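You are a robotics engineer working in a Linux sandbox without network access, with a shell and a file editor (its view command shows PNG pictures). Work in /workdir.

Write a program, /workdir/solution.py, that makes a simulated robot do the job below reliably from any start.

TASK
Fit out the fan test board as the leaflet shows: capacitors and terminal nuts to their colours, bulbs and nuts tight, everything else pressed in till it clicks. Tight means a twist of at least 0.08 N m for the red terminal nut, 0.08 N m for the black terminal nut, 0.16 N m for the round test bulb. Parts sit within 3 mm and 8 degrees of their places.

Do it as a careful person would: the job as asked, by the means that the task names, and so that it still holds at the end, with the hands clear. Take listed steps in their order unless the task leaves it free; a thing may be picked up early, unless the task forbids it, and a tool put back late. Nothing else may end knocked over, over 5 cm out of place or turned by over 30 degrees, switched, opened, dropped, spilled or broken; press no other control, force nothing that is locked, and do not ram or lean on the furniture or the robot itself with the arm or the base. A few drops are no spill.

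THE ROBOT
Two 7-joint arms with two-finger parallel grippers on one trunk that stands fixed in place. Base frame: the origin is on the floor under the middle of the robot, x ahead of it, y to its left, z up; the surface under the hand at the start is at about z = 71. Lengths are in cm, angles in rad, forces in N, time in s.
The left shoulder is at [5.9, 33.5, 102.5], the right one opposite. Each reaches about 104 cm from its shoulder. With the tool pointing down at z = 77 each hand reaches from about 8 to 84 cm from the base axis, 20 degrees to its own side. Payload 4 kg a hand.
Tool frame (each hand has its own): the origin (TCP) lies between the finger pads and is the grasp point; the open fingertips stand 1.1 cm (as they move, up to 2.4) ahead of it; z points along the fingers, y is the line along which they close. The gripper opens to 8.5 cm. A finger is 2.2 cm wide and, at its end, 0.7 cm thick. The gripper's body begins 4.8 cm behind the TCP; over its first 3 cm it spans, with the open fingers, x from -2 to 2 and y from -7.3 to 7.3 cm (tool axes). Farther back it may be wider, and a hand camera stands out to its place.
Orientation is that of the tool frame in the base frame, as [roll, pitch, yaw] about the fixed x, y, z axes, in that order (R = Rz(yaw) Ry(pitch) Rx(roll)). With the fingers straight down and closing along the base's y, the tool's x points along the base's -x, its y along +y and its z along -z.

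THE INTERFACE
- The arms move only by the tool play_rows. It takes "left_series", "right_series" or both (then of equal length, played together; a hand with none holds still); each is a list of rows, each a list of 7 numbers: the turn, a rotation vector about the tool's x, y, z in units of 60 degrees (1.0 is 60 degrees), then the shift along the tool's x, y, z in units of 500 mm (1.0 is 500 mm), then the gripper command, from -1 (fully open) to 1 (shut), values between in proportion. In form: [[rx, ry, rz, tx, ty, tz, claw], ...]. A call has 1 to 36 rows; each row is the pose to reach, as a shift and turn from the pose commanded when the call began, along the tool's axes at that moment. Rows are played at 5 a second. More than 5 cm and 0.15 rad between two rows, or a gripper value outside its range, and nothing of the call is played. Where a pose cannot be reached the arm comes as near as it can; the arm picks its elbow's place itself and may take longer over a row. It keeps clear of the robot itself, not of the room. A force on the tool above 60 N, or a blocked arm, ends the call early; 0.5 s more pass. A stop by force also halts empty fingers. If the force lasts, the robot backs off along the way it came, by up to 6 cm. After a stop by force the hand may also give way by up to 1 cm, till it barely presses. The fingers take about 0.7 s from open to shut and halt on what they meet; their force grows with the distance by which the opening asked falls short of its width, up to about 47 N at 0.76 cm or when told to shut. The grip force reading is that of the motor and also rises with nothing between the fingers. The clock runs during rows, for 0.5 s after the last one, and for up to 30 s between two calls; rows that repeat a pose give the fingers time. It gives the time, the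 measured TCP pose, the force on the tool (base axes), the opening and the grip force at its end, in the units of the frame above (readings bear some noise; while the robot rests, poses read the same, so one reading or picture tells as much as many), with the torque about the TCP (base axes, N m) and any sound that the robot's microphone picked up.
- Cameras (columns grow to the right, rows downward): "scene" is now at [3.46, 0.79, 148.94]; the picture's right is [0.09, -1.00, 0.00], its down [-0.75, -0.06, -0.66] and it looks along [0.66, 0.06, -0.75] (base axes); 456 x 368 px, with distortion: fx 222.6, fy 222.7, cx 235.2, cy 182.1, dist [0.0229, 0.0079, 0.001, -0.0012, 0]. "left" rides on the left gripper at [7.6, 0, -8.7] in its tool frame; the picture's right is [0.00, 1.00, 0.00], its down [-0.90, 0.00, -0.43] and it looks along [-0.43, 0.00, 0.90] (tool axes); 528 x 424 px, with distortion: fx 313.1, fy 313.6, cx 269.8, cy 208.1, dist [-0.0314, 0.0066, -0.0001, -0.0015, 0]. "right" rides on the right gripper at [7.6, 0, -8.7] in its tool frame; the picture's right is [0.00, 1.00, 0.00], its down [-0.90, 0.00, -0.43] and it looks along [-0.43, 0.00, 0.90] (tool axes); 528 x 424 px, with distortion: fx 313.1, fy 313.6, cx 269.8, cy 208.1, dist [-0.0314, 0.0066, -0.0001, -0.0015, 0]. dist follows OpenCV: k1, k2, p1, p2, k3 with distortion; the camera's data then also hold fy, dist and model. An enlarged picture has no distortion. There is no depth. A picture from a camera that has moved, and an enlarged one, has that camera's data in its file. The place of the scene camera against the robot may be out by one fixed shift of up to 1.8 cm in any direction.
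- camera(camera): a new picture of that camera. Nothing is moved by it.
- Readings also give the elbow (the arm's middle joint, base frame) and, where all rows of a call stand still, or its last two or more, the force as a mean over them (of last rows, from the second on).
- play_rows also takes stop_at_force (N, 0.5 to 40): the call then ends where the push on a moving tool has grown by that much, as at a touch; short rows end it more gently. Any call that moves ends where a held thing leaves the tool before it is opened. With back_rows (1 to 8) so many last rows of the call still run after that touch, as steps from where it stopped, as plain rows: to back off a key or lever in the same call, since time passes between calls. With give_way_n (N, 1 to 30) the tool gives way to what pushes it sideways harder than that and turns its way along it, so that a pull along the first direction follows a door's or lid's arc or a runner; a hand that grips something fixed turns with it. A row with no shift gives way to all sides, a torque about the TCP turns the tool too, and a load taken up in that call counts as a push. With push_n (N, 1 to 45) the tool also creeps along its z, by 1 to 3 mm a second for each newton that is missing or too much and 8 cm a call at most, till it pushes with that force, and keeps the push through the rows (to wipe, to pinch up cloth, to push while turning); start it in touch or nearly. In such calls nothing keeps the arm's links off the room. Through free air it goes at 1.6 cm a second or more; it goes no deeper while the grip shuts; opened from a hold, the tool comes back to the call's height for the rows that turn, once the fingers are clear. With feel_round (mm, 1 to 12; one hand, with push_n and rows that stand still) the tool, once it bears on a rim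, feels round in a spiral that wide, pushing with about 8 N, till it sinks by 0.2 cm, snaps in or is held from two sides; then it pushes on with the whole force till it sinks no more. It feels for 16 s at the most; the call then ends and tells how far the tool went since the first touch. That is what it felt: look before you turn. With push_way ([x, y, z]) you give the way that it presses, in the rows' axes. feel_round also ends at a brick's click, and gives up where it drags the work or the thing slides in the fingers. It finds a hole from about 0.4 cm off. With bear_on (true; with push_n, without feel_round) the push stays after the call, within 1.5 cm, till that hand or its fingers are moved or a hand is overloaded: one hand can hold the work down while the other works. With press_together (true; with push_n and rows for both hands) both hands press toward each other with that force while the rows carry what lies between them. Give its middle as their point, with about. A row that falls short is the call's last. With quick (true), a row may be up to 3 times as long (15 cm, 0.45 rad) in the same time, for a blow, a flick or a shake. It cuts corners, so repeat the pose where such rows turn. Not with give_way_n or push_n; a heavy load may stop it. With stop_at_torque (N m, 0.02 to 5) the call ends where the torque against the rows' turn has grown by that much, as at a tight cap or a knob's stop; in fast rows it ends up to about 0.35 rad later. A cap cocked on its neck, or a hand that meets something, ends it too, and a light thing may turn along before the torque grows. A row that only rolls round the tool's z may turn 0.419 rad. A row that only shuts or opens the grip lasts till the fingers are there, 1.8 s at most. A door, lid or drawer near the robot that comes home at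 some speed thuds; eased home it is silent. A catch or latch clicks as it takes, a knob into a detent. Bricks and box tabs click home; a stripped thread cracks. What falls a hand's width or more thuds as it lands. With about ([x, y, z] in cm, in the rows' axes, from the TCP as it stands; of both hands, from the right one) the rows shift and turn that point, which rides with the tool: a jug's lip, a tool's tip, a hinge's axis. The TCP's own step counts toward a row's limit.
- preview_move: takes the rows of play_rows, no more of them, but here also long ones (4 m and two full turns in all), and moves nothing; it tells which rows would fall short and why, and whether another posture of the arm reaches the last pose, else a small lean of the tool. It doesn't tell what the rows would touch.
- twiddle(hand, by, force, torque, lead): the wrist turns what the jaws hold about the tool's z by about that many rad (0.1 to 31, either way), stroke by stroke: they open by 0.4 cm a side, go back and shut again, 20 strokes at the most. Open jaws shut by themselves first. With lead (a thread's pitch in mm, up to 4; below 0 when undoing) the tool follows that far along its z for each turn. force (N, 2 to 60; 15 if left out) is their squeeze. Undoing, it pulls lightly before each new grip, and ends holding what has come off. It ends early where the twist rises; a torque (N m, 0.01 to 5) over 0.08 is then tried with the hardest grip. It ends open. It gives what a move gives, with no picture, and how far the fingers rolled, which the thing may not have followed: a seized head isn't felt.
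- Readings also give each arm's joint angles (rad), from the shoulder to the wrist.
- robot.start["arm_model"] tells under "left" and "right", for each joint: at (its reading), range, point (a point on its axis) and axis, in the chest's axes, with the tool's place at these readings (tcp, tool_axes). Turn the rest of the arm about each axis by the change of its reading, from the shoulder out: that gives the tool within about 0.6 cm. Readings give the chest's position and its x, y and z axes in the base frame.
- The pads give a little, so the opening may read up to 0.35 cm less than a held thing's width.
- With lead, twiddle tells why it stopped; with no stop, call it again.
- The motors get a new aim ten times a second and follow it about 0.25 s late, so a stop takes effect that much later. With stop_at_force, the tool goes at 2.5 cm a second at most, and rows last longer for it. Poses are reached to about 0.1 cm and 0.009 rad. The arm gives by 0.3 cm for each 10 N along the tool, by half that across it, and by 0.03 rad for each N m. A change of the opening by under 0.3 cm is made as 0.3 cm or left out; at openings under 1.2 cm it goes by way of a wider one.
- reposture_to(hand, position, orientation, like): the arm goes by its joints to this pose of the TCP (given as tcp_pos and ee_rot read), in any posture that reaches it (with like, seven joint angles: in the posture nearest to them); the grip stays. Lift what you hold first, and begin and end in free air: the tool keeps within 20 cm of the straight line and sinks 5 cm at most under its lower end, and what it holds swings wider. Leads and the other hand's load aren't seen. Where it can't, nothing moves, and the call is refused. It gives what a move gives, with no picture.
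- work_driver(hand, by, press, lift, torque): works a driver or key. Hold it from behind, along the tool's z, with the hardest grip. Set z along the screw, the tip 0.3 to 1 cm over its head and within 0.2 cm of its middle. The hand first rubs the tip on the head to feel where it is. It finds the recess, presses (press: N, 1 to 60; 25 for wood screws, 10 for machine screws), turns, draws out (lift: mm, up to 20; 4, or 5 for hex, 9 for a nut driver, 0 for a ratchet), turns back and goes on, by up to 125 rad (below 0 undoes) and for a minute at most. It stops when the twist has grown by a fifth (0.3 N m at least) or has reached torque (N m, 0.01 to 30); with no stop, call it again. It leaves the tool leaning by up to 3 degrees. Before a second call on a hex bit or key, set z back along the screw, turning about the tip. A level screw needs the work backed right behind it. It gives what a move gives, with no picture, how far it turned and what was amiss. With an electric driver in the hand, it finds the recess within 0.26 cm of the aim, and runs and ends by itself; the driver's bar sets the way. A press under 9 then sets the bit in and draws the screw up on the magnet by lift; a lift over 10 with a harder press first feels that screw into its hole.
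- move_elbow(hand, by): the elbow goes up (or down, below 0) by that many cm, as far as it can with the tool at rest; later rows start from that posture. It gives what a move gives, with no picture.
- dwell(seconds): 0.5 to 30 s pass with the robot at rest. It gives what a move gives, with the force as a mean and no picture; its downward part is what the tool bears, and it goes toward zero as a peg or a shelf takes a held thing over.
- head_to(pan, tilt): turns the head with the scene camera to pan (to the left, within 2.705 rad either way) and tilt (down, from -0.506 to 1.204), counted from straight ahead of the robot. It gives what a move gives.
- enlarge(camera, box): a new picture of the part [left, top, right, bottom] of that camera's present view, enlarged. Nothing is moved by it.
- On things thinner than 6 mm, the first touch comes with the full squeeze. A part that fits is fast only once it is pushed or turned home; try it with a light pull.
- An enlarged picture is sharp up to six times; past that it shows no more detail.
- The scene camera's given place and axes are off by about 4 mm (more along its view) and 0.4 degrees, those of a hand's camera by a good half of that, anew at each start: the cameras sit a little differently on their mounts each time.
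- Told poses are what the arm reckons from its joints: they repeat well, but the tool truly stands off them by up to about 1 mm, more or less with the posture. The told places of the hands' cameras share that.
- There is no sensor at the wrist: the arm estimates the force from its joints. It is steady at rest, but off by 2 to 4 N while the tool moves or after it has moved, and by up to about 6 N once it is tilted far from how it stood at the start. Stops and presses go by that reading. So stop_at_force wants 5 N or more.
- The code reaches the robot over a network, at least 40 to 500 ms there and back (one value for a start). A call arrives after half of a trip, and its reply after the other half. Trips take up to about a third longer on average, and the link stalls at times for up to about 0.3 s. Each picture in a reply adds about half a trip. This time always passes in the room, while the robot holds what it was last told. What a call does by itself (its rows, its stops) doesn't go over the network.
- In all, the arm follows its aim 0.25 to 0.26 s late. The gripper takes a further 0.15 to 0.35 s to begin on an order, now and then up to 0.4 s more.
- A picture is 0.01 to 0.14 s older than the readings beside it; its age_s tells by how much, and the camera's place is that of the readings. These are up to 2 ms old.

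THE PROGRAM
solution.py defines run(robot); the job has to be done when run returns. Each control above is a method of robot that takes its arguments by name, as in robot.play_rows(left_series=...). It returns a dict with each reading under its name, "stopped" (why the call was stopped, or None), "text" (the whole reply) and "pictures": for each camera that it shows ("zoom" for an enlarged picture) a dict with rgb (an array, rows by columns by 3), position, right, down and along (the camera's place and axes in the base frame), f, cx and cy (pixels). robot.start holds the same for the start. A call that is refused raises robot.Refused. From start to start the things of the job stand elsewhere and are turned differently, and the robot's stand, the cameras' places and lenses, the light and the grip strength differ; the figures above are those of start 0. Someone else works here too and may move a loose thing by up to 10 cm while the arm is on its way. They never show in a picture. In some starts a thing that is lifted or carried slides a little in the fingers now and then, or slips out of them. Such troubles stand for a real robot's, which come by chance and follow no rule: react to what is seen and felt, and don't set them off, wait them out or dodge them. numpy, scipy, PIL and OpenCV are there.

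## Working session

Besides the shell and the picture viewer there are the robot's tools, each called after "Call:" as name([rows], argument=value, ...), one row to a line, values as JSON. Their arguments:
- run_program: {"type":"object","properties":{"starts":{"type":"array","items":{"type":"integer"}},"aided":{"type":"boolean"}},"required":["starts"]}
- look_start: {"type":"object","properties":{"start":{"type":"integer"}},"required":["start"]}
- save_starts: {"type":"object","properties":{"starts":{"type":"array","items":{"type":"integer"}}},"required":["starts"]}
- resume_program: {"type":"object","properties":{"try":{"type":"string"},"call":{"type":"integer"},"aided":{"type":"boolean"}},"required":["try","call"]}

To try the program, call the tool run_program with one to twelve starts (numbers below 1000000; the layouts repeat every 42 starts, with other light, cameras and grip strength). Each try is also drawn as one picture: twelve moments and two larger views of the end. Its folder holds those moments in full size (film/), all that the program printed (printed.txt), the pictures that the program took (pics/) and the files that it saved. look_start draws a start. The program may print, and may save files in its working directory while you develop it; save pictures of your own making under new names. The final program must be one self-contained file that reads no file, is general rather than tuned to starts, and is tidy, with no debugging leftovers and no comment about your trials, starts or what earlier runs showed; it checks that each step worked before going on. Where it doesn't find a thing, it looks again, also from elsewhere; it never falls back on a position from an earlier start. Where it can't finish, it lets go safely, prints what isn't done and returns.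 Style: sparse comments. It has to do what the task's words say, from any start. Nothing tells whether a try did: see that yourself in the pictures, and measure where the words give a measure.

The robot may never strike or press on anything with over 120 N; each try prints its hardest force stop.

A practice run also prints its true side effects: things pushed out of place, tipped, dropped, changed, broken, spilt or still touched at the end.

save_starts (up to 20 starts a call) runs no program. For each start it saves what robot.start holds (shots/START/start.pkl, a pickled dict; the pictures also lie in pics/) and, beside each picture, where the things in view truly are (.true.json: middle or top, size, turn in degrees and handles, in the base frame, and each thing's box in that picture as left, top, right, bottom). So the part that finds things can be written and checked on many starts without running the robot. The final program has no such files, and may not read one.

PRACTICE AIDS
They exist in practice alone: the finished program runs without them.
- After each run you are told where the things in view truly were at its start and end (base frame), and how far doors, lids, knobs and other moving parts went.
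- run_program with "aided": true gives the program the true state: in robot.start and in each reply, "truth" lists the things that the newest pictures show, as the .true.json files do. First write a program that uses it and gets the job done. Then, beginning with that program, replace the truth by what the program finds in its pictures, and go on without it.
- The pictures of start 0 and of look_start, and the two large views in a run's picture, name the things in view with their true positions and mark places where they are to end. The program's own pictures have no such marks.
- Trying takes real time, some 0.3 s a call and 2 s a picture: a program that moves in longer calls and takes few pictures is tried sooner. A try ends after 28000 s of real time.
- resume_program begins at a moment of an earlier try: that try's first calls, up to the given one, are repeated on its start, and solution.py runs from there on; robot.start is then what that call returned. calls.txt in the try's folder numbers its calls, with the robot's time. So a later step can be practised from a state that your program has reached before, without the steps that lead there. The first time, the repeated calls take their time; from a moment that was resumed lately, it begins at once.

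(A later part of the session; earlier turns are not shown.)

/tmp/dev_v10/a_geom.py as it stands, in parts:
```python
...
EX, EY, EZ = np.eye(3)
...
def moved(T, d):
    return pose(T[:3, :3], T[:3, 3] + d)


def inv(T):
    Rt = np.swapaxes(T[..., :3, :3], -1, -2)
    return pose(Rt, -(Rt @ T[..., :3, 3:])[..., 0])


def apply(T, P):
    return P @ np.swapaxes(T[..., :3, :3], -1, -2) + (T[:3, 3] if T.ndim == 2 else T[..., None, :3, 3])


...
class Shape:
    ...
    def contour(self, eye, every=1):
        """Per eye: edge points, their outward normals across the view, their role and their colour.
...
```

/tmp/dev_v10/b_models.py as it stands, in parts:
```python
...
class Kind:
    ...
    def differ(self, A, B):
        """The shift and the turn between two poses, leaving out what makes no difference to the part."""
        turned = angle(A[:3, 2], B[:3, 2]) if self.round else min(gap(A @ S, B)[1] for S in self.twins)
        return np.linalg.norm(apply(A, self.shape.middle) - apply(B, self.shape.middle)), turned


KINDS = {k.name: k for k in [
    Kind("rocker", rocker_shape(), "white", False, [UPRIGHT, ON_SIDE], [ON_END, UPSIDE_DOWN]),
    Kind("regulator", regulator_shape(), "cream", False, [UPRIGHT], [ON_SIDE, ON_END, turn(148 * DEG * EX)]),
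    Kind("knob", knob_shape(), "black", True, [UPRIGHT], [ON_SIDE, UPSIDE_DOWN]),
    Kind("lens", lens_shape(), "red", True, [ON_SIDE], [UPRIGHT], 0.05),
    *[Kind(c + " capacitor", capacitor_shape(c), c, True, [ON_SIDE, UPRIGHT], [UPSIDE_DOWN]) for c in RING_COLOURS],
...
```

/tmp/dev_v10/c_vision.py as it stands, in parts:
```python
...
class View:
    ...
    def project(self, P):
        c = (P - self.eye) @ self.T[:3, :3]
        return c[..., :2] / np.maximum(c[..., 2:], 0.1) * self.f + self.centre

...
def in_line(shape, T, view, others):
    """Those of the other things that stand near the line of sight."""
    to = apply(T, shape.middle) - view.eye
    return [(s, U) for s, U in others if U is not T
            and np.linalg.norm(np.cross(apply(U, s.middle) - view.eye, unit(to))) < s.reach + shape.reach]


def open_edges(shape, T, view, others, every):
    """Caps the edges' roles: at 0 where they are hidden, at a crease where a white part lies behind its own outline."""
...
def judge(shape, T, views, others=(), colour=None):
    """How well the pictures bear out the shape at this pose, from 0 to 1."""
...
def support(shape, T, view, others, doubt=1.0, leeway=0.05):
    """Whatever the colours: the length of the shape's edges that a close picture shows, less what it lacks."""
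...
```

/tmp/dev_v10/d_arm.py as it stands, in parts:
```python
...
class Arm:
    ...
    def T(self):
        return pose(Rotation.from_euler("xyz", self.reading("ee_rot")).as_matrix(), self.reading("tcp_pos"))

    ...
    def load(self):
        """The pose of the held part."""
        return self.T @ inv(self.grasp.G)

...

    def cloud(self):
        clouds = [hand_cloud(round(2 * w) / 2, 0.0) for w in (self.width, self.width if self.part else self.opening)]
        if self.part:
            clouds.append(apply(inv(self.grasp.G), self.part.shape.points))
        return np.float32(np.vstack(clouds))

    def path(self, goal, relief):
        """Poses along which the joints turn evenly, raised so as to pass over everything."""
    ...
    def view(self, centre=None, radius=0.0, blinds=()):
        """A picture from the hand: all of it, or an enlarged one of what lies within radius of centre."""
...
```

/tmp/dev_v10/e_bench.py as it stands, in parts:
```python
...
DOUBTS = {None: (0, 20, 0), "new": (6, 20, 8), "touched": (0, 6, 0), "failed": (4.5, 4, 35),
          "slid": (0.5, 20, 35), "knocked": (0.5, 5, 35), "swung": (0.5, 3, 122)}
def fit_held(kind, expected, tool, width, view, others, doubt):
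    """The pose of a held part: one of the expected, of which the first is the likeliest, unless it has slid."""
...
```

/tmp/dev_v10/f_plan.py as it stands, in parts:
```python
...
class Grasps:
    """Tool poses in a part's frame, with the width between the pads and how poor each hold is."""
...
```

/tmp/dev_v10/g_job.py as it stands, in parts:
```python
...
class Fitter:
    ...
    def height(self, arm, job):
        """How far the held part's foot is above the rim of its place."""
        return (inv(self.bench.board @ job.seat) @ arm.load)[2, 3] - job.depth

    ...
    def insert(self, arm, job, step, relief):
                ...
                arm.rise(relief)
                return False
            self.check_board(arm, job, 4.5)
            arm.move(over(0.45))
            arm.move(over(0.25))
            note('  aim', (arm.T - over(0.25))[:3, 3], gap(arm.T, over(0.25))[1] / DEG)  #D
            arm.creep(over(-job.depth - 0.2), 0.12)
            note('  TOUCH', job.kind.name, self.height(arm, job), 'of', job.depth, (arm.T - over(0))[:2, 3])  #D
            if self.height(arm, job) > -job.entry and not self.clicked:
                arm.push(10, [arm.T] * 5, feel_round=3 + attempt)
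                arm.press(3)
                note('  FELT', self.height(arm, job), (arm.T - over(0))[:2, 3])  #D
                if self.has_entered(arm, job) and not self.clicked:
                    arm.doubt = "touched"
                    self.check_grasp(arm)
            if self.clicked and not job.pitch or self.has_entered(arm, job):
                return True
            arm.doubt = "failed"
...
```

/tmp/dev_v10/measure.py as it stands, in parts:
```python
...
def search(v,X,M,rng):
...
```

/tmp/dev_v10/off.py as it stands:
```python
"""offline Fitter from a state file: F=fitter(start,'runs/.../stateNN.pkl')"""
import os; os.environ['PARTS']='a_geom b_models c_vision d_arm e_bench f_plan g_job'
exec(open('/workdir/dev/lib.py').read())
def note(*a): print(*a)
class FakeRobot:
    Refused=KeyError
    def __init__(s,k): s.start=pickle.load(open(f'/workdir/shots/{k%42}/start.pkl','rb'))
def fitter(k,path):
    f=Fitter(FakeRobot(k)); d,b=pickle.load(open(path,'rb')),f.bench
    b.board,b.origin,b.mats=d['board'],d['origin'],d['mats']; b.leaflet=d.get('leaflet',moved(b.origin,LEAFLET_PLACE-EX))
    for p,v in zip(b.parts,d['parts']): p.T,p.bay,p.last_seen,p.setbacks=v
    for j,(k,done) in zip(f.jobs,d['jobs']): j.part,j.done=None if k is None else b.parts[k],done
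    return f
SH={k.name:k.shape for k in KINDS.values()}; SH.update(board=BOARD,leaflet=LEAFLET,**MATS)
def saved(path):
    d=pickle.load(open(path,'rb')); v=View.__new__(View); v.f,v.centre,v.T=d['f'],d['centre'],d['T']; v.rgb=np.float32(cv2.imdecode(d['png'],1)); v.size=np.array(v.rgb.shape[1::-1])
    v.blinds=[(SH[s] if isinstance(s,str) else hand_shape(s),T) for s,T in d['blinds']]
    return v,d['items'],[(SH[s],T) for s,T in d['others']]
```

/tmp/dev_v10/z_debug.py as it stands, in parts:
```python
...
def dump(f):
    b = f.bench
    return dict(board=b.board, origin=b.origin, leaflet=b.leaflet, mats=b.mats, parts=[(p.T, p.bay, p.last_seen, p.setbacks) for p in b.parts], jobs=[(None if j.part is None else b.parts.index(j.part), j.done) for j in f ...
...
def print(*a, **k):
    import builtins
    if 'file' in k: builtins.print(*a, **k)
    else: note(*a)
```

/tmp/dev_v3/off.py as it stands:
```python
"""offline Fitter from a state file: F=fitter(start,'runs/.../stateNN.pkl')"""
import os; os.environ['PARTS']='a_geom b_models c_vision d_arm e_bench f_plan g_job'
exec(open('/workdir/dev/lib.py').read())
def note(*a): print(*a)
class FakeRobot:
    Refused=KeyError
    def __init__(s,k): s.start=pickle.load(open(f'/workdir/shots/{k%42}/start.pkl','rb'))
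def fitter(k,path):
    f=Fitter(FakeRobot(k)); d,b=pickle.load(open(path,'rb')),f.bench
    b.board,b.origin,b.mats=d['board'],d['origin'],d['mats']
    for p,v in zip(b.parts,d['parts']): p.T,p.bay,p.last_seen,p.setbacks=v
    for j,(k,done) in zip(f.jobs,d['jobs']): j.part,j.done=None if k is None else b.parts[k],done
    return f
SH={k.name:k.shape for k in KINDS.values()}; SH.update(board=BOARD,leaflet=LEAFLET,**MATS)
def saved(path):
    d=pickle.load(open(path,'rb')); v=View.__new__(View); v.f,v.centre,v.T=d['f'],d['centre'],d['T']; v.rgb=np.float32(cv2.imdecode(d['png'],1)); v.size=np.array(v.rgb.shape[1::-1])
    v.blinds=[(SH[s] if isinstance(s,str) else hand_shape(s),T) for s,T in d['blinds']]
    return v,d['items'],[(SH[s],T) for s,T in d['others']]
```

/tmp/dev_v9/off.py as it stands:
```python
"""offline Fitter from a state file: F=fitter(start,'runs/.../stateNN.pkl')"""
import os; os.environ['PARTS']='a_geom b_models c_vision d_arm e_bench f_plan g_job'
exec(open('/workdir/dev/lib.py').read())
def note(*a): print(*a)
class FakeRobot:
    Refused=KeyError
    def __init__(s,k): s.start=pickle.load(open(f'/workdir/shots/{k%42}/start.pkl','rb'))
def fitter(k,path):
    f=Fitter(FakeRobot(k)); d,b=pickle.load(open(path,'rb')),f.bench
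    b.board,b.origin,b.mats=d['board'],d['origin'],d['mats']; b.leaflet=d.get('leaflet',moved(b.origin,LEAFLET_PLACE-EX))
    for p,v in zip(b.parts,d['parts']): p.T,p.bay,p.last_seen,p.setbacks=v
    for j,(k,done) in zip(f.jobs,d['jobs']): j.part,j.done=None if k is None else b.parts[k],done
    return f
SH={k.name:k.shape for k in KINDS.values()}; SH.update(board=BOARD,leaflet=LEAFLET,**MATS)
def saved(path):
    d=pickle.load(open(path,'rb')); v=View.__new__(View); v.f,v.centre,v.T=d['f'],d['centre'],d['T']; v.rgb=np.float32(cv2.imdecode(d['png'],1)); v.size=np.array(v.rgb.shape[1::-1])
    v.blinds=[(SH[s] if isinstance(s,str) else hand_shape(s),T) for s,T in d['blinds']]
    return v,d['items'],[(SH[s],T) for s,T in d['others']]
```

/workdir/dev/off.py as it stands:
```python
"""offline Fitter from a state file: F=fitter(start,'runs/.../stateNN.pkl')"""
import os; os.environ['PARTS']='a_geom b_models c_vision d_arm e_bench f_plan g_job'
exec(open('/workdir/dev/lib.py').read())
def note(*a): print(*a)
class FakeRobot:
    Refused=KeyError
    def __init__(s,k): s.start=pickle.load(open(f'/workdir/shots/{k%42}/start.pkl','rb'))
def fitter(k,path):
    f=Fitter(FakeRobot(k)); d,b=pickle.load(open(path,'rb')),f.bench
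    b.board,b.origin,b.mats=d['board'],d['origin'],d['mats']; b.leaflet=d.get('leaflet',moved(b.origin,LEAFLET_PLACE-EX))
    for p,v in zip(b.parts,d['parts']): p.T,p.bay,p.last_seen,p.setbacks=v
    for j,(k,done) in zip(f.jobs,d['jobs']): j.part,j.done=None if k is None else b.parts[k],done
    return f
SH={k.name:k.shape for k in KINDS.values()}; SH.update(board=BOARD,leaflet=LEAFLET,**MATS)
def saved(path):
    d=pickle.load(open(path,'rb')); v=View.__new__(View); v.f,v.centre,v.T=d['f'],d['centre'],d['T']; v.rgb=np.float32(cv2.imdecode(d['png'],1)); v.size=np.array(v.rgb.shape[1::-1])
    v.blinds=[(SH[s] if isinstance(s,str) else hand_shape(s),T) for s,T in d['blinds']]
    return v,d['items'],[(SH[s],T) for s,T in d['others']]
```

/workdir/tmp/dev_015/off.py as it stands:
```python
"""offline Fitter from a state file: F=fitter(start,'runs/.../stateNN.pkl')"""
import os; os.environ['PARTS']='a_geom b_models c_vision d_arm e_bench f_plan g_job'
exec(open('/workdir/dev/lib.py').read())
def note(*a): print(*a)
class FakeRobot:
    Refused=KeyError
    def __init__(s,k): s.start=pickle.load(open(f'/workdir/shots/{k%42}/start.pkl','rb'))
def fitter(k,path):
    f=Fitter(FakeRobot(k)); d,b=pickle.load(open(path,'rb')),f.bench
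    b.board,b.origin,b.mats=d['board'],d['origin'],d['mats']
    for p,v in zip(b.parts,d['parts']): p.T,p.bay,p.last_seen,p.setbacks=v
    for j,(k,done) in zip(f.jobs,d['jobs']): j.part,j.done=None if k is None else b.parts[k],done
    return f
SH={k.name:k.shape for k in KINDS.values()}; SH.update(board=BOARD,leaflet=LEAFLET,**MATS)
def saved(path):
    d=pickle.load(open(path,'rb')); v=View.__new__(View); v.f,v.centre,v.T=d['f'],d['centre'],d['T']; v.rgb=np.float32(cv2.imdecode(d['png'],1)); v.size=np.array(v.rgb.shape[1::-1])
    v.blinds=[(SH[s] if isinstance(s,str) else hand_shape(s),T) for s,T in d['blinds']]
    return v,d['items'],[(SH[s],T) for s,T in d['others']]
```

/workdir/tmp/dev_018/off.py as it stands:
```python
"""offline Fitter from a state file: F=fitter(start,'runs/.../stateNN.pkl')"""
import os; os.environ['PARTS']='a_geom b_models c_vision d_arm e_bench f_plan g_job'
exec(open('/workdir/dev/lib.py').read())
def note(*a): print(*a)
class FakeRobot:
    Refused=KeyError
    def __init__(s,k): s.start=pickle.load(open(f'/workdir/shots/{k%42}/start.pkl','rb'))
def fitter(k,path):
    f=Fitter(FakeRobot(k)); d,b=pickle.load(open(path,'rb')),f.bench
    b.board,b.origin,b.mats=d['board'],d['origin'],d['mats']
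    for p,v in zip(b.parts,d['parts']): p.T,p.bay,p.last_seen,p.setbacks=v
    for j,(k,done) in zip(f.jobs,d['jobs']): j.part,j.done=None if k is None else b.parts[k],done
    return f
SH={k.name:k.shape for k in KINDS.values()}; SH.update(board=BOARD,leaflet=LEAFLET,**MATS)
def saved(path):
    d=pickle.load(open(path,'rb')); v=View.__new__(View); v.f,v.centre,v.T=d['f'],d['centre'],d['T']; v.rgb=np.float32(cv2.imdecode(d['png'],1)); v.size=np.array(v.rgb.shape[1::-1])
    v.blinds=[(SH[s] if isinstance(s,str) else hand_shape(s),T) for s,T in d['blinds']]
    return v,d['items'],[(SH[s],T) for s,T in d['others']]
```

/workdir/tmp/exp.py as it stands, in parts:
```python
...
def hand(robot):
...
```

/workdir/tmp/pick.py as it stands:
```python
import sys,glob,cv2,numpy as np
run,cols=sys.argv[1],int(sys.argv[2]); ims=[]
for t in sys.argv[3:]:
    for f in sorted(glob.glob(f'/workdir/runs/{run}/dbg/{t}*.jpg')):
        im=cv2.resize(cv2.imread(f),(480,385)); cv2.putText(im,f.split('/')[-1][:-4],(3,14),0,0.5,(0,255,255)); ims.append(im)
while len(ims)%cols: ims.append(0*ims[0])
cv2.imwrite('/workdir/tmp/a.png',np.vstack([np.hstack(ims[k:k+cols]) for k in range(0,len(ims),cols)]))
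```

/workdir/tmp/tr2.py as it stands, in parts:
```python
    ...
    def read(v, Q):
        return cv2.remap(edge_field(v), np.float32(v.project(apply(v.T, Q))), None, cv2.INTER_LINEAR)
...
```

```bash
cd /workdir && python3 tmp/pick.py 030_start133 4 1119 1131 1135 1154 1284.6_1*[159]_ 1296 1303 1311.1*hand 1312.9*hand 1322 1327 1328 1326 && ls runs/030_start133/dbg | awk -F_ '$1>1100 && $1<1345' | grep jpg | tr '\n' ' '
```

```text
1100.4_152_hand.jpg 1108.9_153_hand.jpg 1119.1_154_taker.jpg 1131.4_155_hand.jpg 1134.9_156_hand.jpg 1134.9_157_board.jpg 1136.6_158_hand.jpg 1136.6_159_board.jpg 1154.0_160_hand.jpg 1154.0_161_board.jpg 1179.0_162_hand.jpg 1179.0_163_board.jpg 1201.3_164_hand.jpg 1201.3_165_board.jpg 1203.4_166_hand.jpg 1203.4_167_board.jpg 1218.6_168_hand.jpg 1218.6_169_board.jpg 1231.9_170_hand.jpg 1231.9_171_board.jpg 1284.6_172_inspect.jpg 1284.6_173_inspect.jpg 1284.6_174_inspect.jpg 1284.6_175_inspect.jpg 1296.2_176_pick.jpg 1303.4_177_hand.jpg 1311.1_178_hand.jpg 1311.1_179_board.jpg 1312.9_180_hand.jpg 1312.9_181_board.jpg 1322.2_182_hand.jpg 1326.8_183_board.jpg 1344.3_184_inspect.jpg 1344.3_185_inspect.jpg 1344.3_186_inspect.jpg 1344.3_187_inspect.jpg 
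```

```bash
cd /workdir && python3 tmp/pick.py 030_start133 4 1100.4 1119.1 1131.4 1136.6_158 1136.6_159 1154.0_160 1231.9_170 1296.2 1303.4 1312.9_180 1312.9_181 1322.2; grep -E "in hand" runs/030_start133/log.txt | awk '$1>1095 && $1<1240' | sed 's/  */ /g' | cut -c1-130
```

```text
 1100.4 in hand 0.45 new new [12.7 14. 13.3] [-0.04 -0.01 -0. ] [ 0. 0.2 -0. ] 
 1108.9 in hand 0.48 None None [0.53 0.53] [15.4] [-0.02 0. 0.02] [ 0.1 0.3 -0.3] 
 1131.4 in hand 0.58 new new [6.4 7.3 6.4] [-0.06 0.03 -0.06] [ 0. -0. 0.1] 
 1134.9 in hand 0.36 None None [0.56 0.57] [1.9] [ 0.03 -0.01 0.04] [-0. -0.1 0. ] 
 1136.6 in hand 0.35 None None [0.59 0.6 ] [3.] [-0.01 -0.01 -0.01] [ 0. 0.1 -0.1] 
 1154.0 in hand 0.37 failed failed [0.61 0.62] [3.1 2.9 6.6 3.4] [-0.01 0. -0.01] [-0.1 -0. 0.1] 
 1179.0 in hand 0.36 failed failed [0.91 0.91] [2.7 2.4 5. 1.8] [ 0. -0.01 -0.01] [ 0. 0. -0.1] 
 1201.3 in hand 0.36 failed failed [0.61 0.61] [2.3 1.6 5.7 2.7] [-0. 0.01 0. ] [ 0. -0.1 -0.1] 
 1203.4 in hand 0.43 None None [0.93 0.93] [3.] [ 0.01 -0.01 0.01] [-0.1 -0. -0.1] 
 1218.6 in hand 0.44 failed failed [0.91 0.91] [3.7 3.4 5.6 3.3] [-0.01 0. -0.01] [-0. 0. 0.] 
 1231.9 in hand 0.45 failed failed [0.97 0.97] [4.2 4.1 5.6 3.5] [-0.01 0. -0.01] [-0. -0. 0.] 
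```

View /workdir/tmp/a.png

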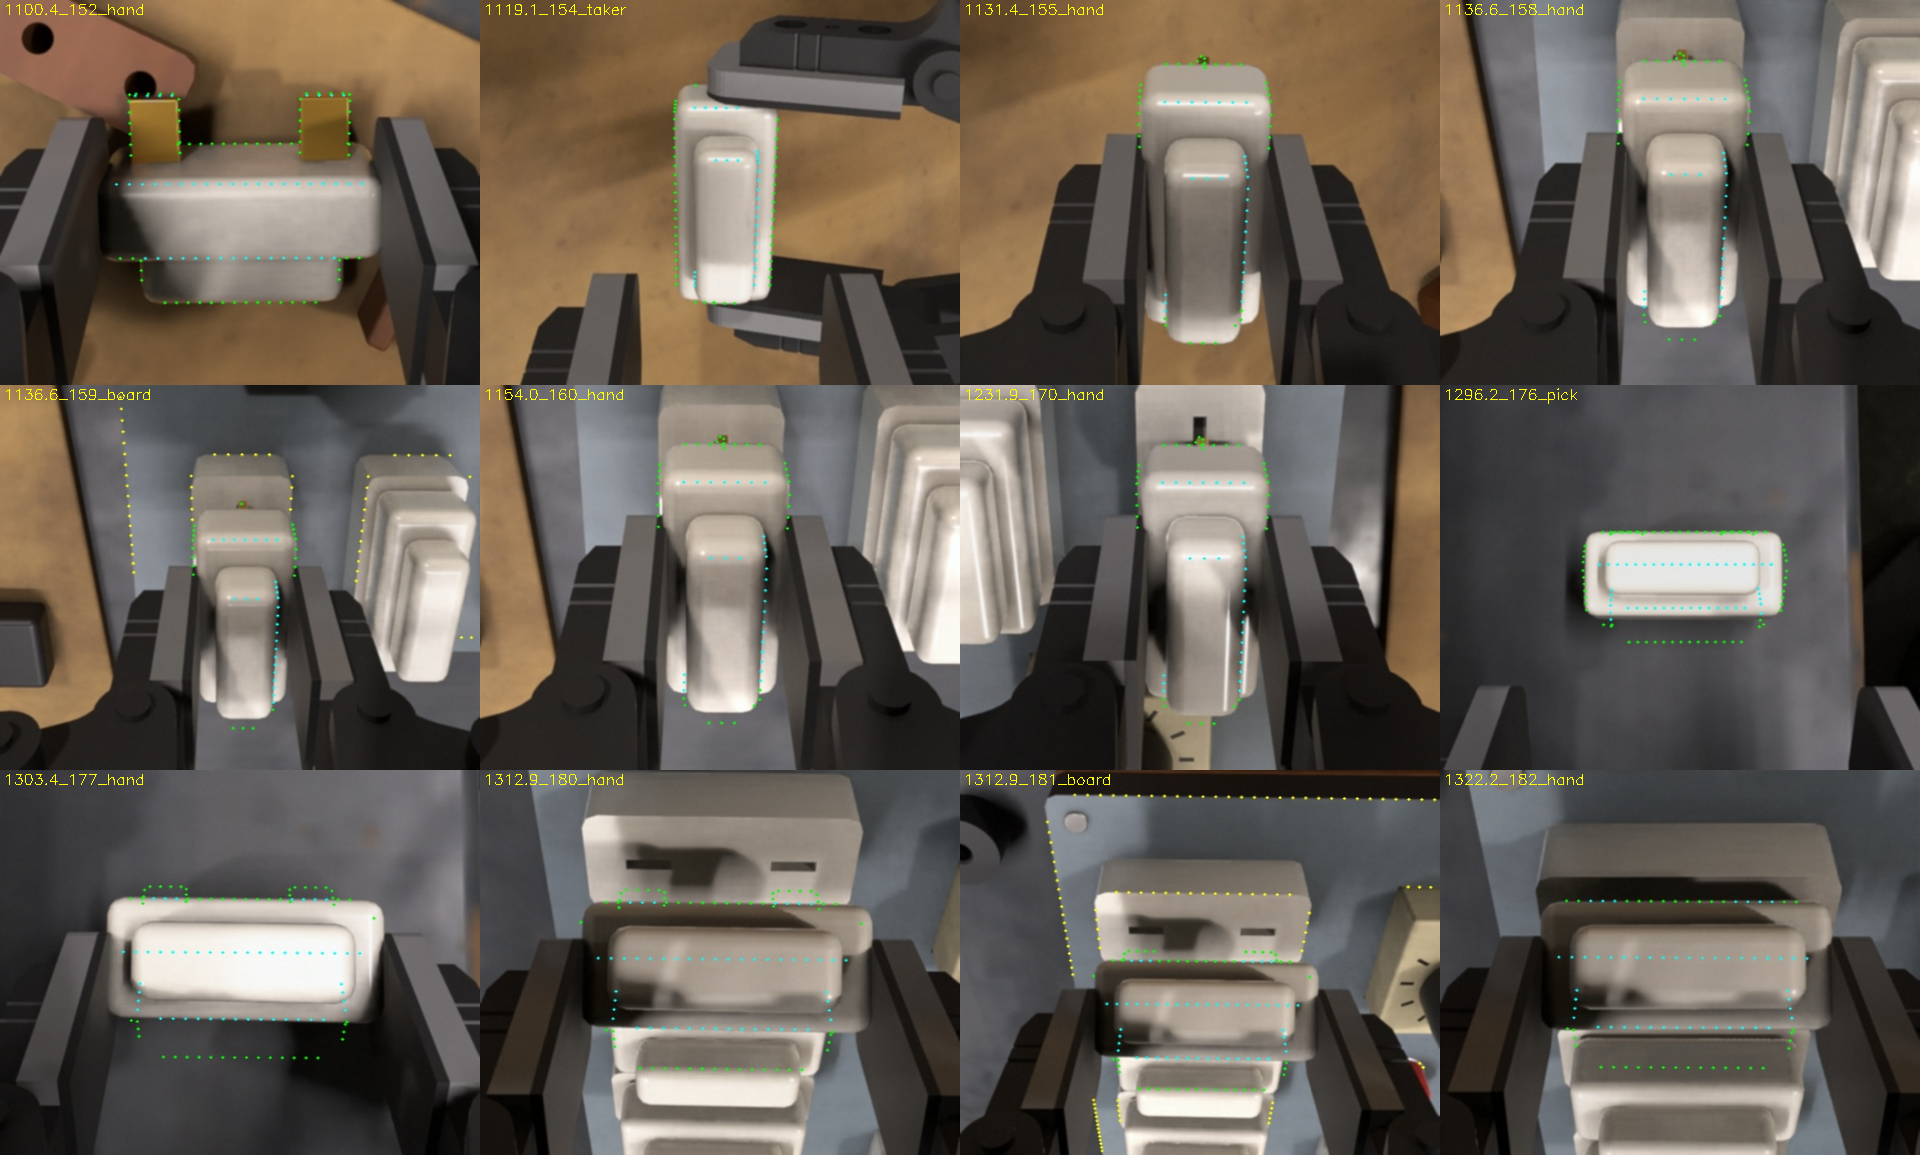

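```bash
cd /workdir && python3 tmp/pick.py 030_start143 4 0458 0465 0474*hand 0473*hand 0482 0489 0530.1_08[0-9] 0542 0550 0566 0580 && ls runs/030_start143/dbg | awk -F_ '$1>450 && $1<590' | grep jpg | tr '\n' ' '
```

```text
0458.4_058_pick.jpg 0465.0_059_hand.jpg 0471.2_060_hand.jpg 0471.2_061_board.jpg 0473.2_062_hand.jpg 0473.2_063_board.jpg 0483.1_064_hand.jpg 0489.1_065_board.jpg 0506.7_066_board.jpg 0530.1_067_inspect.jpg 0530.1_068_inspect.jpg 0530.1_069_inspect.jpg 0530.1_070_inspect.jpg 0542.1_071_pick.jpg 0550.1_072_hand.jpg 0557.0_073_hand.jpg 0566.3_074_taker.jpg 0580.8_075_hand.jpg 0587.5_076_hand.jpg 0587.5_077_board.jpg 0589.4_078_hand.jpg 0589.4_079_board.jpg 
```

```bash
cd /workdir && python3 tmp/pick.py 030_start143 4 0458 0465 0473.2_062 0483 0489 0542 0550 0566 0580 0589.4_078 && cp tmp/a.png tmp/b.png && python3 tmp/pick.py 030_start136 4 0803 0827 0834 084 0853*hand && python3 -c "
import cv2,numpy as np
a,b=cv2.imread('tmp/b.png'),cv2.imread('tmp/a.png'); im=np.vstack([a,b[:385]]); cv2.imwrite('tmp/a.png',cv2.resize(im,None,fx=0.8,fy=0.8,interpolation=cv2.INTER_AREA))"
```

```text
(no output)
```

View /workdir/tmp/a.png

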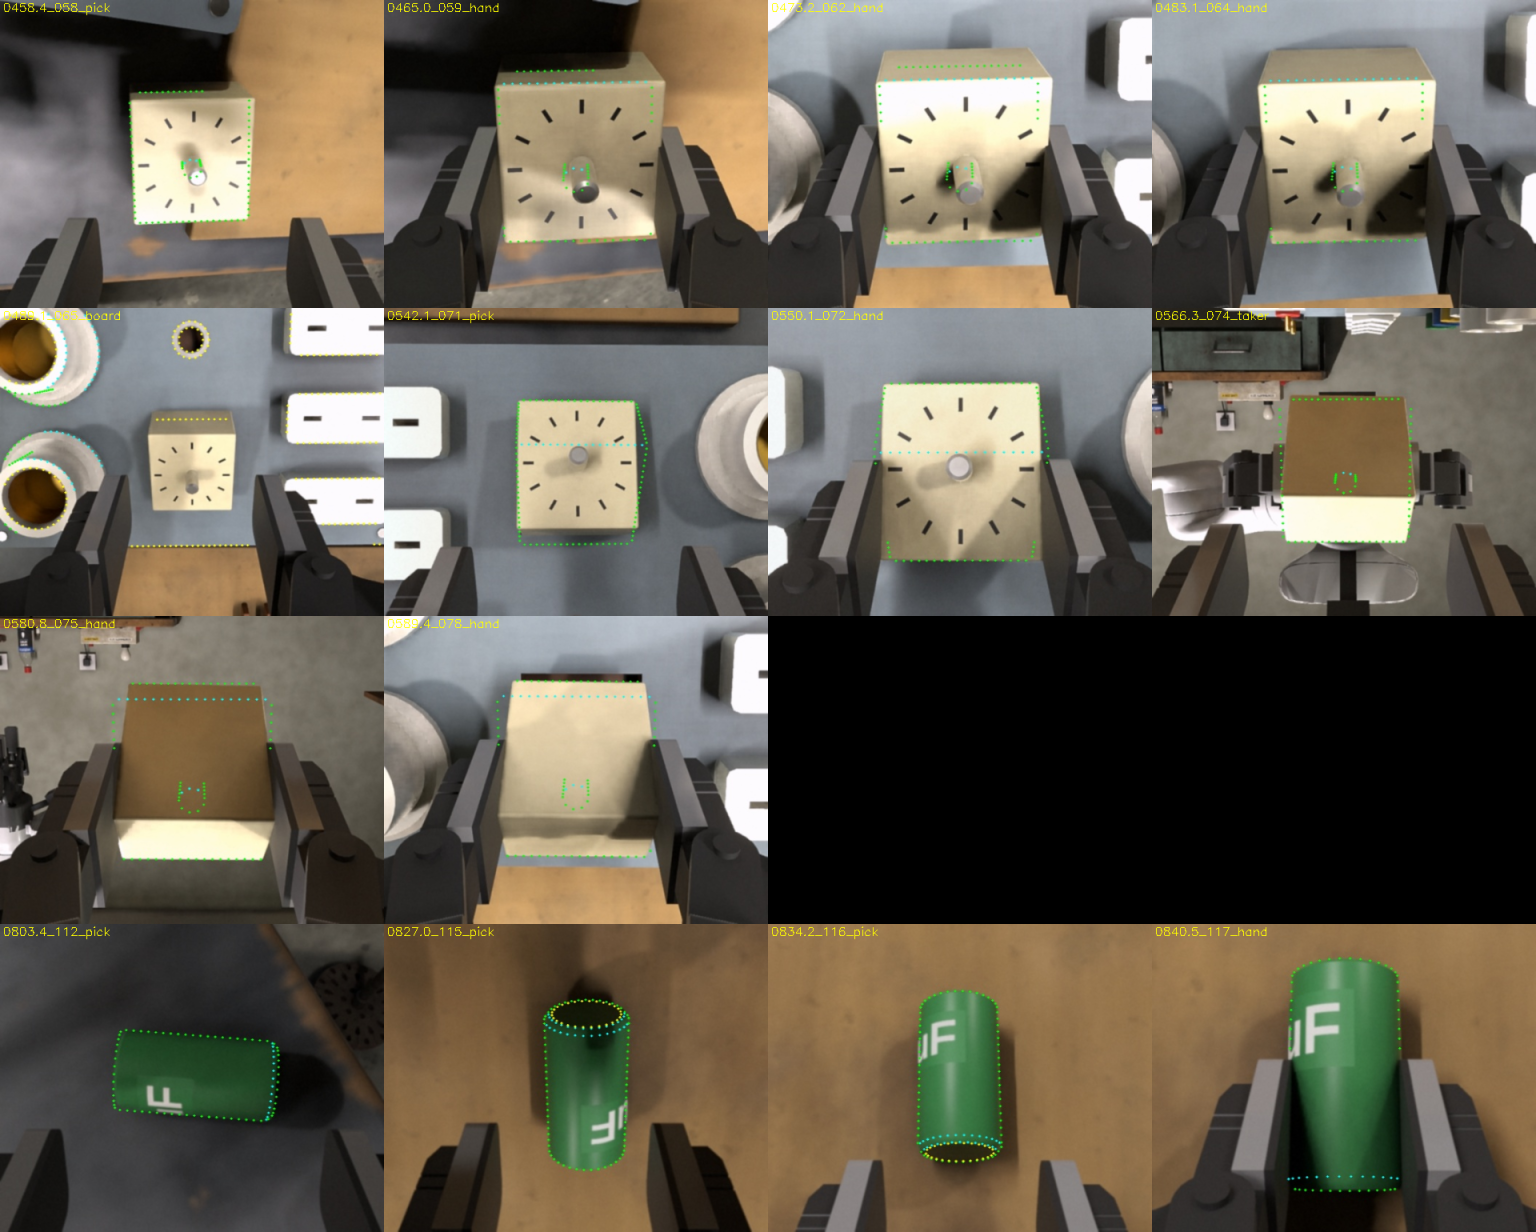

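```bash
cd /workdir && cat > tmp/ratio.py <<'E'
exec(open('/workdir/dev/off.py').read())
import glob,re,collections
def most(shape,T,view,others):
    P, M, role, _ = shape.contour(apply(inv(T), view.eye))
    role = np.minimum(role, open_edges(shape, T, view, in_line(shape, T, view, others), 1))
    M=M[role>0]@T[:3,:3].T; role=role[role>0]
    gain, loss = np.array([(0, 0), (1, 0.05), (3.8, 1.6), (2.9, 1.4)])[role].T
    return shape.step * np.where(np.abs(M @ view.T[:3, 0]) > 0.8, 0.5, 1) @ (gain-loss)
out=[]
for run in sorted(glob.glob('/workdir/runs/0[23][0369]_*')):
    if not os.path.exists(run+'/log.txt') or run.split('/')[-1][:3] not in('023','026','029','030'): continue
    for l in open(run+'/log.txt'):
        if 'in hand' in l and ' new new' in l:
            t=float(l.split()[0]); fs=glob.glob(f'{run}/dbg/{t:06.1f}_*hand.pkl')
            if not fs: continue
            v,items,others=saved(fs[0]); k=KINDS[items[0][0]]; T=items[0][1]
            out.append((fs[0],k.family,support(k.shape,T,v,others),most(k.shape,T,v,others),float(l.split()[3])))
pickle.dump(out,open('/workdir/tmp/ratio.pkl','wb'))
for fam in dict.fromkeys(o[1] for o in out):
    a=np.array([o[2:] for o in out if o[1]==fam]); print(fam,len(a),'support',np.percentile(a[:,0],[0,2,10,50]).round(1),'ratio',np.percentile(a[:,0]/a[:,1],[0,2,5,10,25,50]).round(2))
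print([ (o[0].split('/')[3],o[0].split('/')[-1][:6],round(o[2]/o[3],2)) for o in out if any(w in o[0] for w in ('030_start143/dbg/0465','030_start143/dbg/0550','030_start143/dbg/0580','030_start133/dbg/1303'))])
E
python3 tmp/ratio.py
```

```text
rocker 339 support [-99.  -99.    8.5  14.9] ratio [ nan  nan 0.38 0.43 0.57 0.68]
regulator 50 support [ 2.7  5.3 11.3 20.1] ratio [0.13 0.27 0.4  0.49 0.77 0.84]
knob 47 support [ 2.2  9.8 13.7 17.1] ratio [0.37 0.42 0.49 0.54 0.64 0.68]
lens 90 support [1.6 1.7 2.4 3.9] ratio [0.18 0.2  0.23 0.27 0.37 0.44]
capacitor 355 support [-99.  -99.    1.8  13. ] ratio [ nan  nan  nan 0.17 0.45 0.61]
fuse 279 support [ 0.   2.2  5.4 11.3] ratio [0.   0.18 0.31 0.39 0.49 0.59]
link 164 support [-99.    1.2   2.8   5.5] ratio [ nan 0.16 0.24 0.35 0.43 0.55]
nut 97 support [ 6.1  6.9  8.9 10.9] ratio [0.46 0.47 0.49 0.6  0.67 0.74]
bulb 99 support [-99.  -99.  -18.7  10.1] ratio [ nan  nan  nan -inf 0.37 0.45]
[('030_start133', '1303.4', np.float64(0.0)), ('030_start143', '0465.0', np.float64(0.28)), ('030_start143', '0550.1', np.float64(0.37)), ('030_start143', '0580.8', np.float64(0.13))]/workdir/tmp/ratio.py:20: RuntimeWarning: divide by zero encountered in divide
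  a=np.array([o[2:] for o in out if o[1]==fam]); print(fam,len(a),'support',np.percentile(a[:,0],[0,2,10,50]).round(1),'ratio',np.percentile(a[:,0]/a[:,1],[0,2,5,10,25,50]).round(2))
numpy/lib/_function_base_impl.py:4671: RuntimeWarning: invalid value encountered in subtract
  diff_b_a = subtract(b, a)
numpy/lib/_function_base_impl.py:4673: RuntimeWarning: invalid value encountered in add
  lerp_interpolation = asanyarray(add(a, diff_b_a * t, out=out))
```

```bash
cd /workdir && cat > tmp/wide.py <<'E'
exec(open('/workdir/dev/off.py').read())
import time
out=pickle.load(open('/workdir/tmp/ratio.pkl','rb')); res=[]
DOUBTS['poor']=(0.01,3,122)
for f,fam,s,m,j in out:
    if fam in ('bulb',) or s<-50 or s/m>0.42: continue
    v,items,others=saved(f); k=KINDS[items[0][0]]; T=items[0][1]; tool=v.blinds[0][1]
    w=pickle.load(open(f,'rb'))['blinds'][0][0]
    U=fit_held(k,[T],tool,w,v,others,'poor'); s2=support(k.shape,U,v,others)
    res.append((f,k.name,s,s2,m,U,k.differ(T,U),j,judge(k.shape,U,[v],others,k.colour)))
    if s2>s+3: print(f.split('/')[3],f.split('/')[-1][:6],k.name,round(s,1),round(s2,1),round(m,1),np.round(k.differ(T,U),2),j,round(res[-1][-1],2),flush=True)
print(len(res)); pickle.dump(res,open('/workdir/tmp/wide.pkl','wb'))
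E
time timeout 570 python3 tmp/wide.py
```

```text
023_start20 1055.9 fuse 10.3 15.3 25.7 [0.09 0.04] 0.31 0.41
023_start21 1112.2 link 1.9 5.5 7.9 [0.28 0.02] 0.42 0.49
023_start22 0154.1 rocker 8.5 12.2 21.3 [0.13 0.  ] 0.37 0.41
023_start22 0667.8 yellow capacitor 3.5 8.2 15.3 [0.18 0.  ] 0.49 0.56
023_start22 1047.8 fuse 3.9 7.6 12.5 [0.24 0.12] 0.29 0.31
023_start23 0663.9 yellow capacitor -1.8 5.4 13.4 [0.6  0.04] 0.25 0.39
023_start23 0815.5 green capacitor 5.5 8.6 15.4 [0.13 0.02] 0.47 0.68
023_start23 0911.1 fuse 8.4 11.6 20.5 [0.18 0.07] 0.04 0.04
023_start23 1045.7 fuse 3.8 8.7 11.2 [0.05 0.04] 0.13 0.14
023_start23 1181.2 link 3.9 7.8 13.6 [0.21 0.01] 0.52 0.59
023_start24 0361.3 rocker 6.0 11.1 17.0 [0.25 0.  ] 0.2 0.21
023_start27 1195.4 link 5.5 9.0 13.4 [0.12 0.05] 0.37 0.39
023_start30 0699.7 white capacitor 4.6 8.5 15.4 [0.23 0.  ] 0.54 0.65
023_start31 0712.1 blue capacitor 3.8 9.1 13.8 [0.03 0.05] 0.54 0.59
023_start31 0801.5 green capacitor 11.7 14.8 28.9 [0.14 0.02] 0.52 0.54
026_start152 1129.5 link 6.1 9.4 17.2 [0.02 0.06] 0.43 0.48
026_start26 1230.3 link 6.7 10.1 17.2 [0.02 0.05] 0.46 0.48
026_start26 1297.6 link 5.4 10.2 14.9 [0.1  0.07] 0.46 0.53
026_start64 0133.3 rocker 10.0 14.5 25.5 [0.1 0. ] 0.23 0.23
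026_start64 0747.0 blue capacitor 4.5 7.8 13.4 [0.1 0. ] 0.61 0.63
026_start64 0892.2 fuse 8.8 15.4 21.1 [0.93 0.36] 0.24 0.47
026_start64 1062.9 fuse 2.2 6.3 12.5 [0.06 0.  ] 0.31 0.33
026_start68 1114.2 fuse 7.1 12.5 18.7 [0.05 0.05] 0.11 0.11
026_start70 0921.4 fuse 2.1 5.8 12.6 [0.15 0.21] 0.05 0.09
026_start70 1105.8 link 4.4 8.3 17.4 [0.14 0.04] 0.49 0.51
026_start71 0405.1 rocker 4.6 8.4 12.5 [0.09 0.03] 0.2 0.22
026_start71 1012.7 fuse 7.4 10.8 21.2 [0.67 0.33] 0.1 0.14
026_start71 1073.3 fuse 6.9 13.9 18.7 [0.53 0.08] 0.17 0.17
026_start71 1138.0 fuse 6.8 10.0 21.1 [0.16 0.03] 0.14 0.15
026_start72 1128.0 link 5.2 8.9 14.1 [0.22 0.01] 0.47 0.51
029_start126 0522.1 lens 2.9 6.6 10.2 [0.06 0.05] 0.3 0.33
029_start128 0317.1 rocker 10.7 15.5 26.5 [0.11 0.  ] 0.13 0.13
029_start128 0721.2 blue capacitor 11.8 16.0 28.3 [0.13 0.01] 0.05 0.06
029_start128 0901.4 fuse 8.3 13.6 21.2 [0.58 0.22] 0.1 0.14
029_start128 0944.7 fuse 8.5 13.7 23.6 [0.09 0.02] 0.37 0.38
029_start128 1049.0 link 3.1 8.7 15.3 [0.08 0.08] 0.36 0.53
029_start130 0905.2 green capacitor 6.1 10.4 15.3 [0.13 0.03] 0.4 0.45
029_start132 0407.2 rocker 5.2 11.2 12.5 [0.21 0.01] 0.33 0.4
029_start134 0864.6 blue capacitor 3.6 7.6 15.4 [0.18 0.  ] 0.45 0.52
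029_start134 1021.4 fuse 8.7 12.8 21.2 [0.15 0.06] 0.15 0.15
029_start134 1080.4 fuse 6.1 16.8 20.6 [0.84 0.39] 0.13 0.18
029_start134 1119.1 fuse 7.1 13.4 21.2 [0.99 0.39] 0.16 0.25
029_start136 0309.5 rocker 7.7 13.5 22.2 [0.17 0.03] 0.42 0.43
029_start136 0433.9 rocker 6.1 12.6 17.6 [0.09 0.06] 0.23 0.26
029_start136 0880.8 green capacitor 4.0 7.8 17.3 [0.13 0.01] 0.51 0.57
029_start136 1003.6 fuse 8.7 14.0 21.2 [0.97 0.96] 0.14 0.36
029_start136 2629.1 link 6.4 10.5 17.7 [0.23 0.1 ] 0.41 0.49
029_start136 3877.0 fuse 7.8 13.1 18.7 [0.01 0.05] 0.26 0.26
029_start138 0363.3 rocker 8.4 13.2 22.2 [0.17 0.01] 0.35 0.37
029_start138 0590.8 white capacitor 11.2 15.8 28.6 [0.3  0.01] 0.24 0.3
029_start138 0779.8 blue capacitor 4.0 7.1 14.6 [0.22 0.  ] 0.54 0.62
029_start140 0391.0 rocker 7.1 13.1 17.6 [0.2 0. ] 0.13 0.13
029_start140 1280.0 fuse 6.9 11.9 21.1 [0.48 0.06] 0.15 0.14
029_start142 1079.6 fuse 7.0 13.5 23.6 [0.2  0.01] 0.48 0.5
029_start146 0392.3 rocker 5.3 12.3 22.2 [0.25 0.03] 0.28 0.31
029_start146 1019.6 fuse 7.6 13.2 23.0 [0.01 0.06] 0.42 0.48
029_start146 1279.9 link 1.2 4.5 7.6 [0.4  0.11] 0.41 0.54
029_start148 0658.8 lens 1.7 6.1 9.7 [0.05 0.08] 0.32 0.37
030_start127 0163.5 rocker 5.9 12.0 16.8 [0.32 0.  ] 0.21 0.26
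030_start127 1017.1 fuse 3.7 7.0 11.2 [0.22 0.  ] 0.29 0.35
030_start127 1251.1 link 3.8 7.7 13.4 [0.59 0.44] 0.18 0.13
030_start131 1087.2 green capacitor 4.8 7.9 22.5 [0.24 0.09] 0.39 0.48
030_start133 0867.0 green capacitor 2.2 5.8 15.3 [0.37 0.  ] 0.49 0.61
030_start133 0950.9 fuse 8.4 12.6 21.2 [0.09 0.06] 0.07 0.08
030_start133 1303.4 fuse 0.0 17.4 22.5 [0.54 0.56] 0.18 0.68
030_start135 0791.2 yellow capacitor 1.2 12.6 12.7 [0.88 0.49] 0.48 0.69
030_start135 1108.4 fuse 9.3 12.7 25.7 [0.08 0.01] 0.3 0.36
030_start136 0310.4 rocker 5.1 11.2 13.6 [0.46 0.05] 0.09 0.09
030_start136 0685.7 yellow capacitor 3.9 8.7 14.6 [0.12 0.05] 0.43 0.47
030_start136 0742.5 blue capacitor 5.8 10.4 15.1 [0.04 0.02] 0.47 0.47
030_start136 1118.0 fuse 6.5 11.0 23.3 [0.22 0.01] 0.42 0.46
030_start139 0163.4 rocker 7.0 11.4 17.6 [0.1  0.04] 0.15 0.19
030_start139 1040.8 fuse 9.8 13.4 25.2 [0.11 0.  ] 0.29 0.31
030_start141 0516.5 lens 2.1 5.3 8.8 [0.06 0.03] 0.31 0.35
030_start141 0552.5 white capacitor 4.3 10.1 15.6 [0.13 0.08] 0.49 0.53
030_start141 0764.6 fuse 10.1 14.1 25.7 [0.07 0.01] 0.28 0.28
030_start141 0792.6 fuse 1.5 6.3 12.6 [0.09 0.11] 0.2 0.23
030_start143 0580.8 regulator 2.7 14.0 21.2 [0.56 0.87] 0.06 0.09
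186
real	1m45.271s
user	1m45.062s
sys	0m0.087s
```

```bash
cd /workdir && cat > tmp/widths.py <<'E'
import glob,re,collections,numpy as np
R=collections.defaultdict(list)
for run in sorted(glob.glob('/workdir/runs/0[23][02369]_*')):
    try: L=open(run+'/log.txt').read().splitlines(); C=open(run+'/mycalls.txt').read().splitlines()
    except: continue
    W=[(float(c.split()[0]),float(re.search(r" w (\S+)",c).group(1))) for c in C if ' w ' in c]
    job='';w=None
    for l in L:
        if '=====' in l: job=l.split()[3]; job=l.split()[4] if l.split()[4] in('capacitor','nut') else job
        m=re.search(r'> (pick|shift|hand over) \w+ \S+ w (\S+)',l)
        if m: w=float(m.group(2)); act=m.group(1)
        if 'in hand' in l and 'new new' in l and act=='pick':
            t=float(l.split()[0]); r=[x for tt,x in W if tt<=t+0.05][-1]
            R[(job,w)].append((round(r-w,2),run.split('/')[-1],t))
for k,v in sorted(R.items()):
    a=np.array([x[0] for x in v]); print(k,len(v),np.percentile(a,[0,5,50,95,100]).round(2),[x for x in v if abs(x[0]-np.median(a))>0.17][:5])
E
python3 tmp/widths.py | cut -c1-220
```

```text
('bulb', 2.6) 8 [-0.09 -0.09  0.    0.01  0.01] []
('bulb', 4.5) 77 [-0.31 -0.28 -0.13 -0.05 -0.05] [(-0.31, '029_start140', 1954.5)]
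('capacitor', 2.4) 163 [-0.1  -0.05 -0.02  0.02  0.02] []
('capacitor', 4.6) 16 [-0.01 -0.01  0.    0.05  0.08] []
('fuse', 2.0) 16 [-0.01 -0.01  0.    0.04  0.04] []
('fuse', 3.5) 8 [-0.03 -0.03 -0.02 -0.01 -0.01] []
('fuse', 4.6) 113 [-0.02 -0.01  0.    0.03  0.05] []
('knob', 2.54) 45 [-0.03  0.01  0.03  0.06  0.07] []
('lens', 1.2) 44 [-0.05 -0.05 -0.04  0.    0.02] []
('link', 1.4) 8 [-0.01 -0.01  0.    0.01  0.01] []
('link', 3.2) 72 [-0.02 -0.01  0.    0.05  0.06] []
('link', 3.5) 10 [-0.03 -0.03  0.    0.04  0.04] []
('nut', 2.44) 95 [-0.01 -0.    0.04  0.06  0.06] []
('regulator', 4.0) 15 [-0.01 -0.    0.    0.04  0.12] []
('regulator', 4.4) 33 [-0.01 -0.01  0.    0.01  0.01] []
('rocker', 2.2) 2 [0. 0. 0. 0. 0.] []
('rocker', 4.0) 174 [-0.01 -0.01  0.    0.03  0.11] []
```

```bash
cd /workdir && cat > tmp/wide2.py <<'E'
exec(open('/workdir/dev/off.py').read())
res=pickle.load(open('/workdir/tmp/wide.pkl','rb')); ims=[]
for f,name,s,s2,m,U,d,j,j2 in res:
    if s2-s>6.4 and d[1]>0.2 or s2-s>4 and d[1]>0.3:
        v,items,others=saved(f); sh=KINDS[name].shape; im=np.uint8(v.rgb[...,::-1].clip(0,255)).copy()
        for T,c in ((items[0][1],(0,0,255)),(U,(0,255,0))):
            P,M,role,_=sh.contour(apply(inv(T),v.eye)); role=np.minimum(role,open_edges(sh,T,v,[],1))
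            for q in v.project(apply(T,P[role>0])): cv2.circle(im,(int(q[0]),int(q[1])),2,c,-1)
        im=cv2.resize(im,(400,320)); cv2.putText(im,f"{f.split('/')[3][-8:]} {f.split('/')[-1][:6]} {s:.0f}->{s2:.0f}",(3,14),0,0.5,(0,255,255)); ims.append(im)
while len(ims)%4: ims.append(0*ims[0])
cv2.imwrite('tmp/a.png',np.vstack([np.hstack(ims[k:k+4]) for k in range(0,len(ims),4)]))
E
python3 tmp/wide2.py && echo ok
```

```text
ok
```

View /workdir/tmp/a.png

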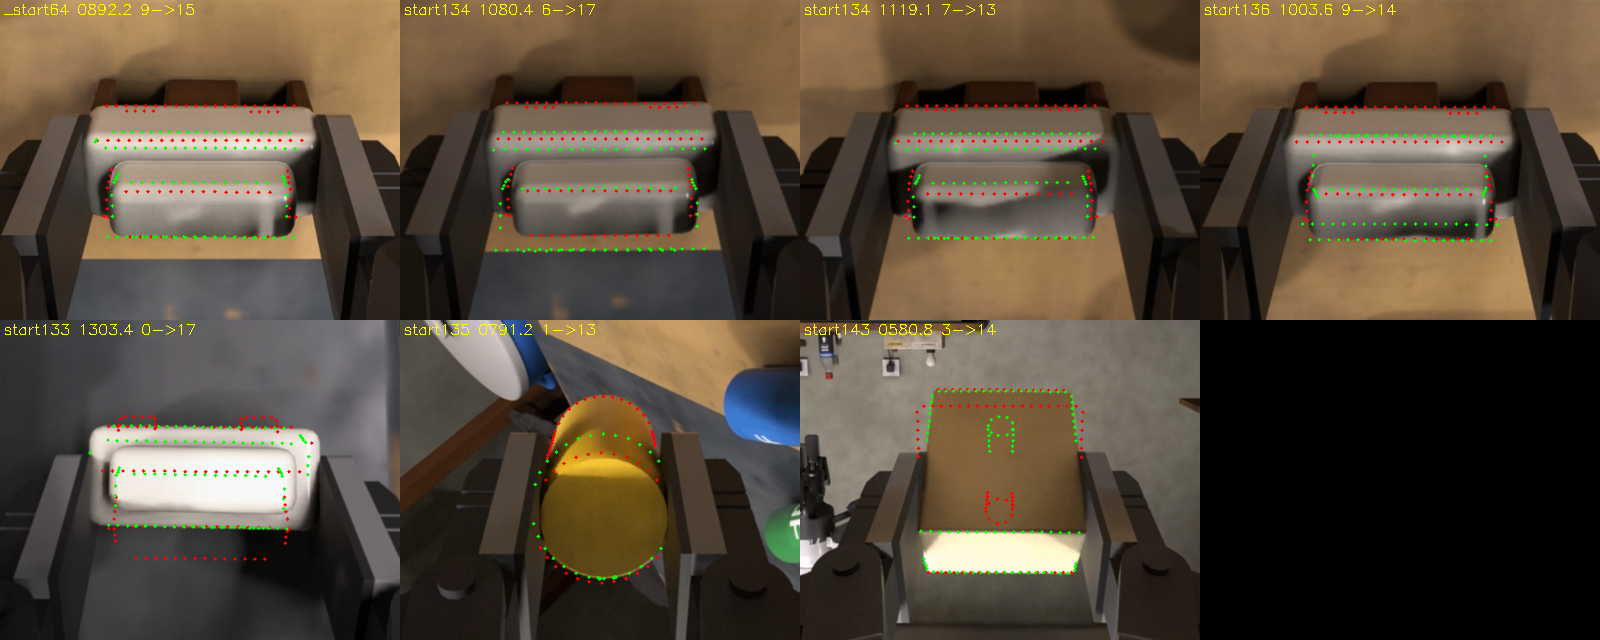

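```bash
cd /workdir && python3 - <<'E'
s=open('dev/d_arm.py').read()
old='''    def cloud(self):
'''
new='''    def lower_load(self, by):
        """Takes the held part to hang lower in the fingers than was thought."""
        T, view = moved(self.load, -by * EZ), self.sight[0]
        self.grasp = Grasps(inv(T) @ self.T, self.grasp.width, self.grasp.flaw)
        self.sight = view, view.T @ inv(self.T @ self.mount) @ T

    def cloud(self):
'''
assert s.count(old)==1; s=s.replace(old,new); open('dev/d_arm.py','w').write(s)
s=open('dev/g_job.py').read()
old='''            if self.height(arm, job) > -job.entry and not self.clicked:
'''
new='''            if 0.33 < self.height(arm, job) < 0.75:  # the rim was met early
                arm.lower_load(self.height(arm, job) - 0.15)
            if self.height(arm, job) > -job.entry and not self.clicked:
'''
assert s.count(old)==1; s=s.replace(old,new); open('dev/g_job.py','w').write(s)
E
grep -h -A1 "TOUCH" runs/0[23][02369]_*/log.txt | grep -v "^--" | awk '/TOUCH/{h=($4=="capacitor"||$4=="nut")?$5:$4; if(h>0.3){printf "%s %s -> ",$3,h; f=1; next}} f{print $2,$3,$4,$5; f=0}' | sort | awk '{print}' | cut -c1-60 | column -c 200 | head -30
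```

```text
bash: column: command not found
```

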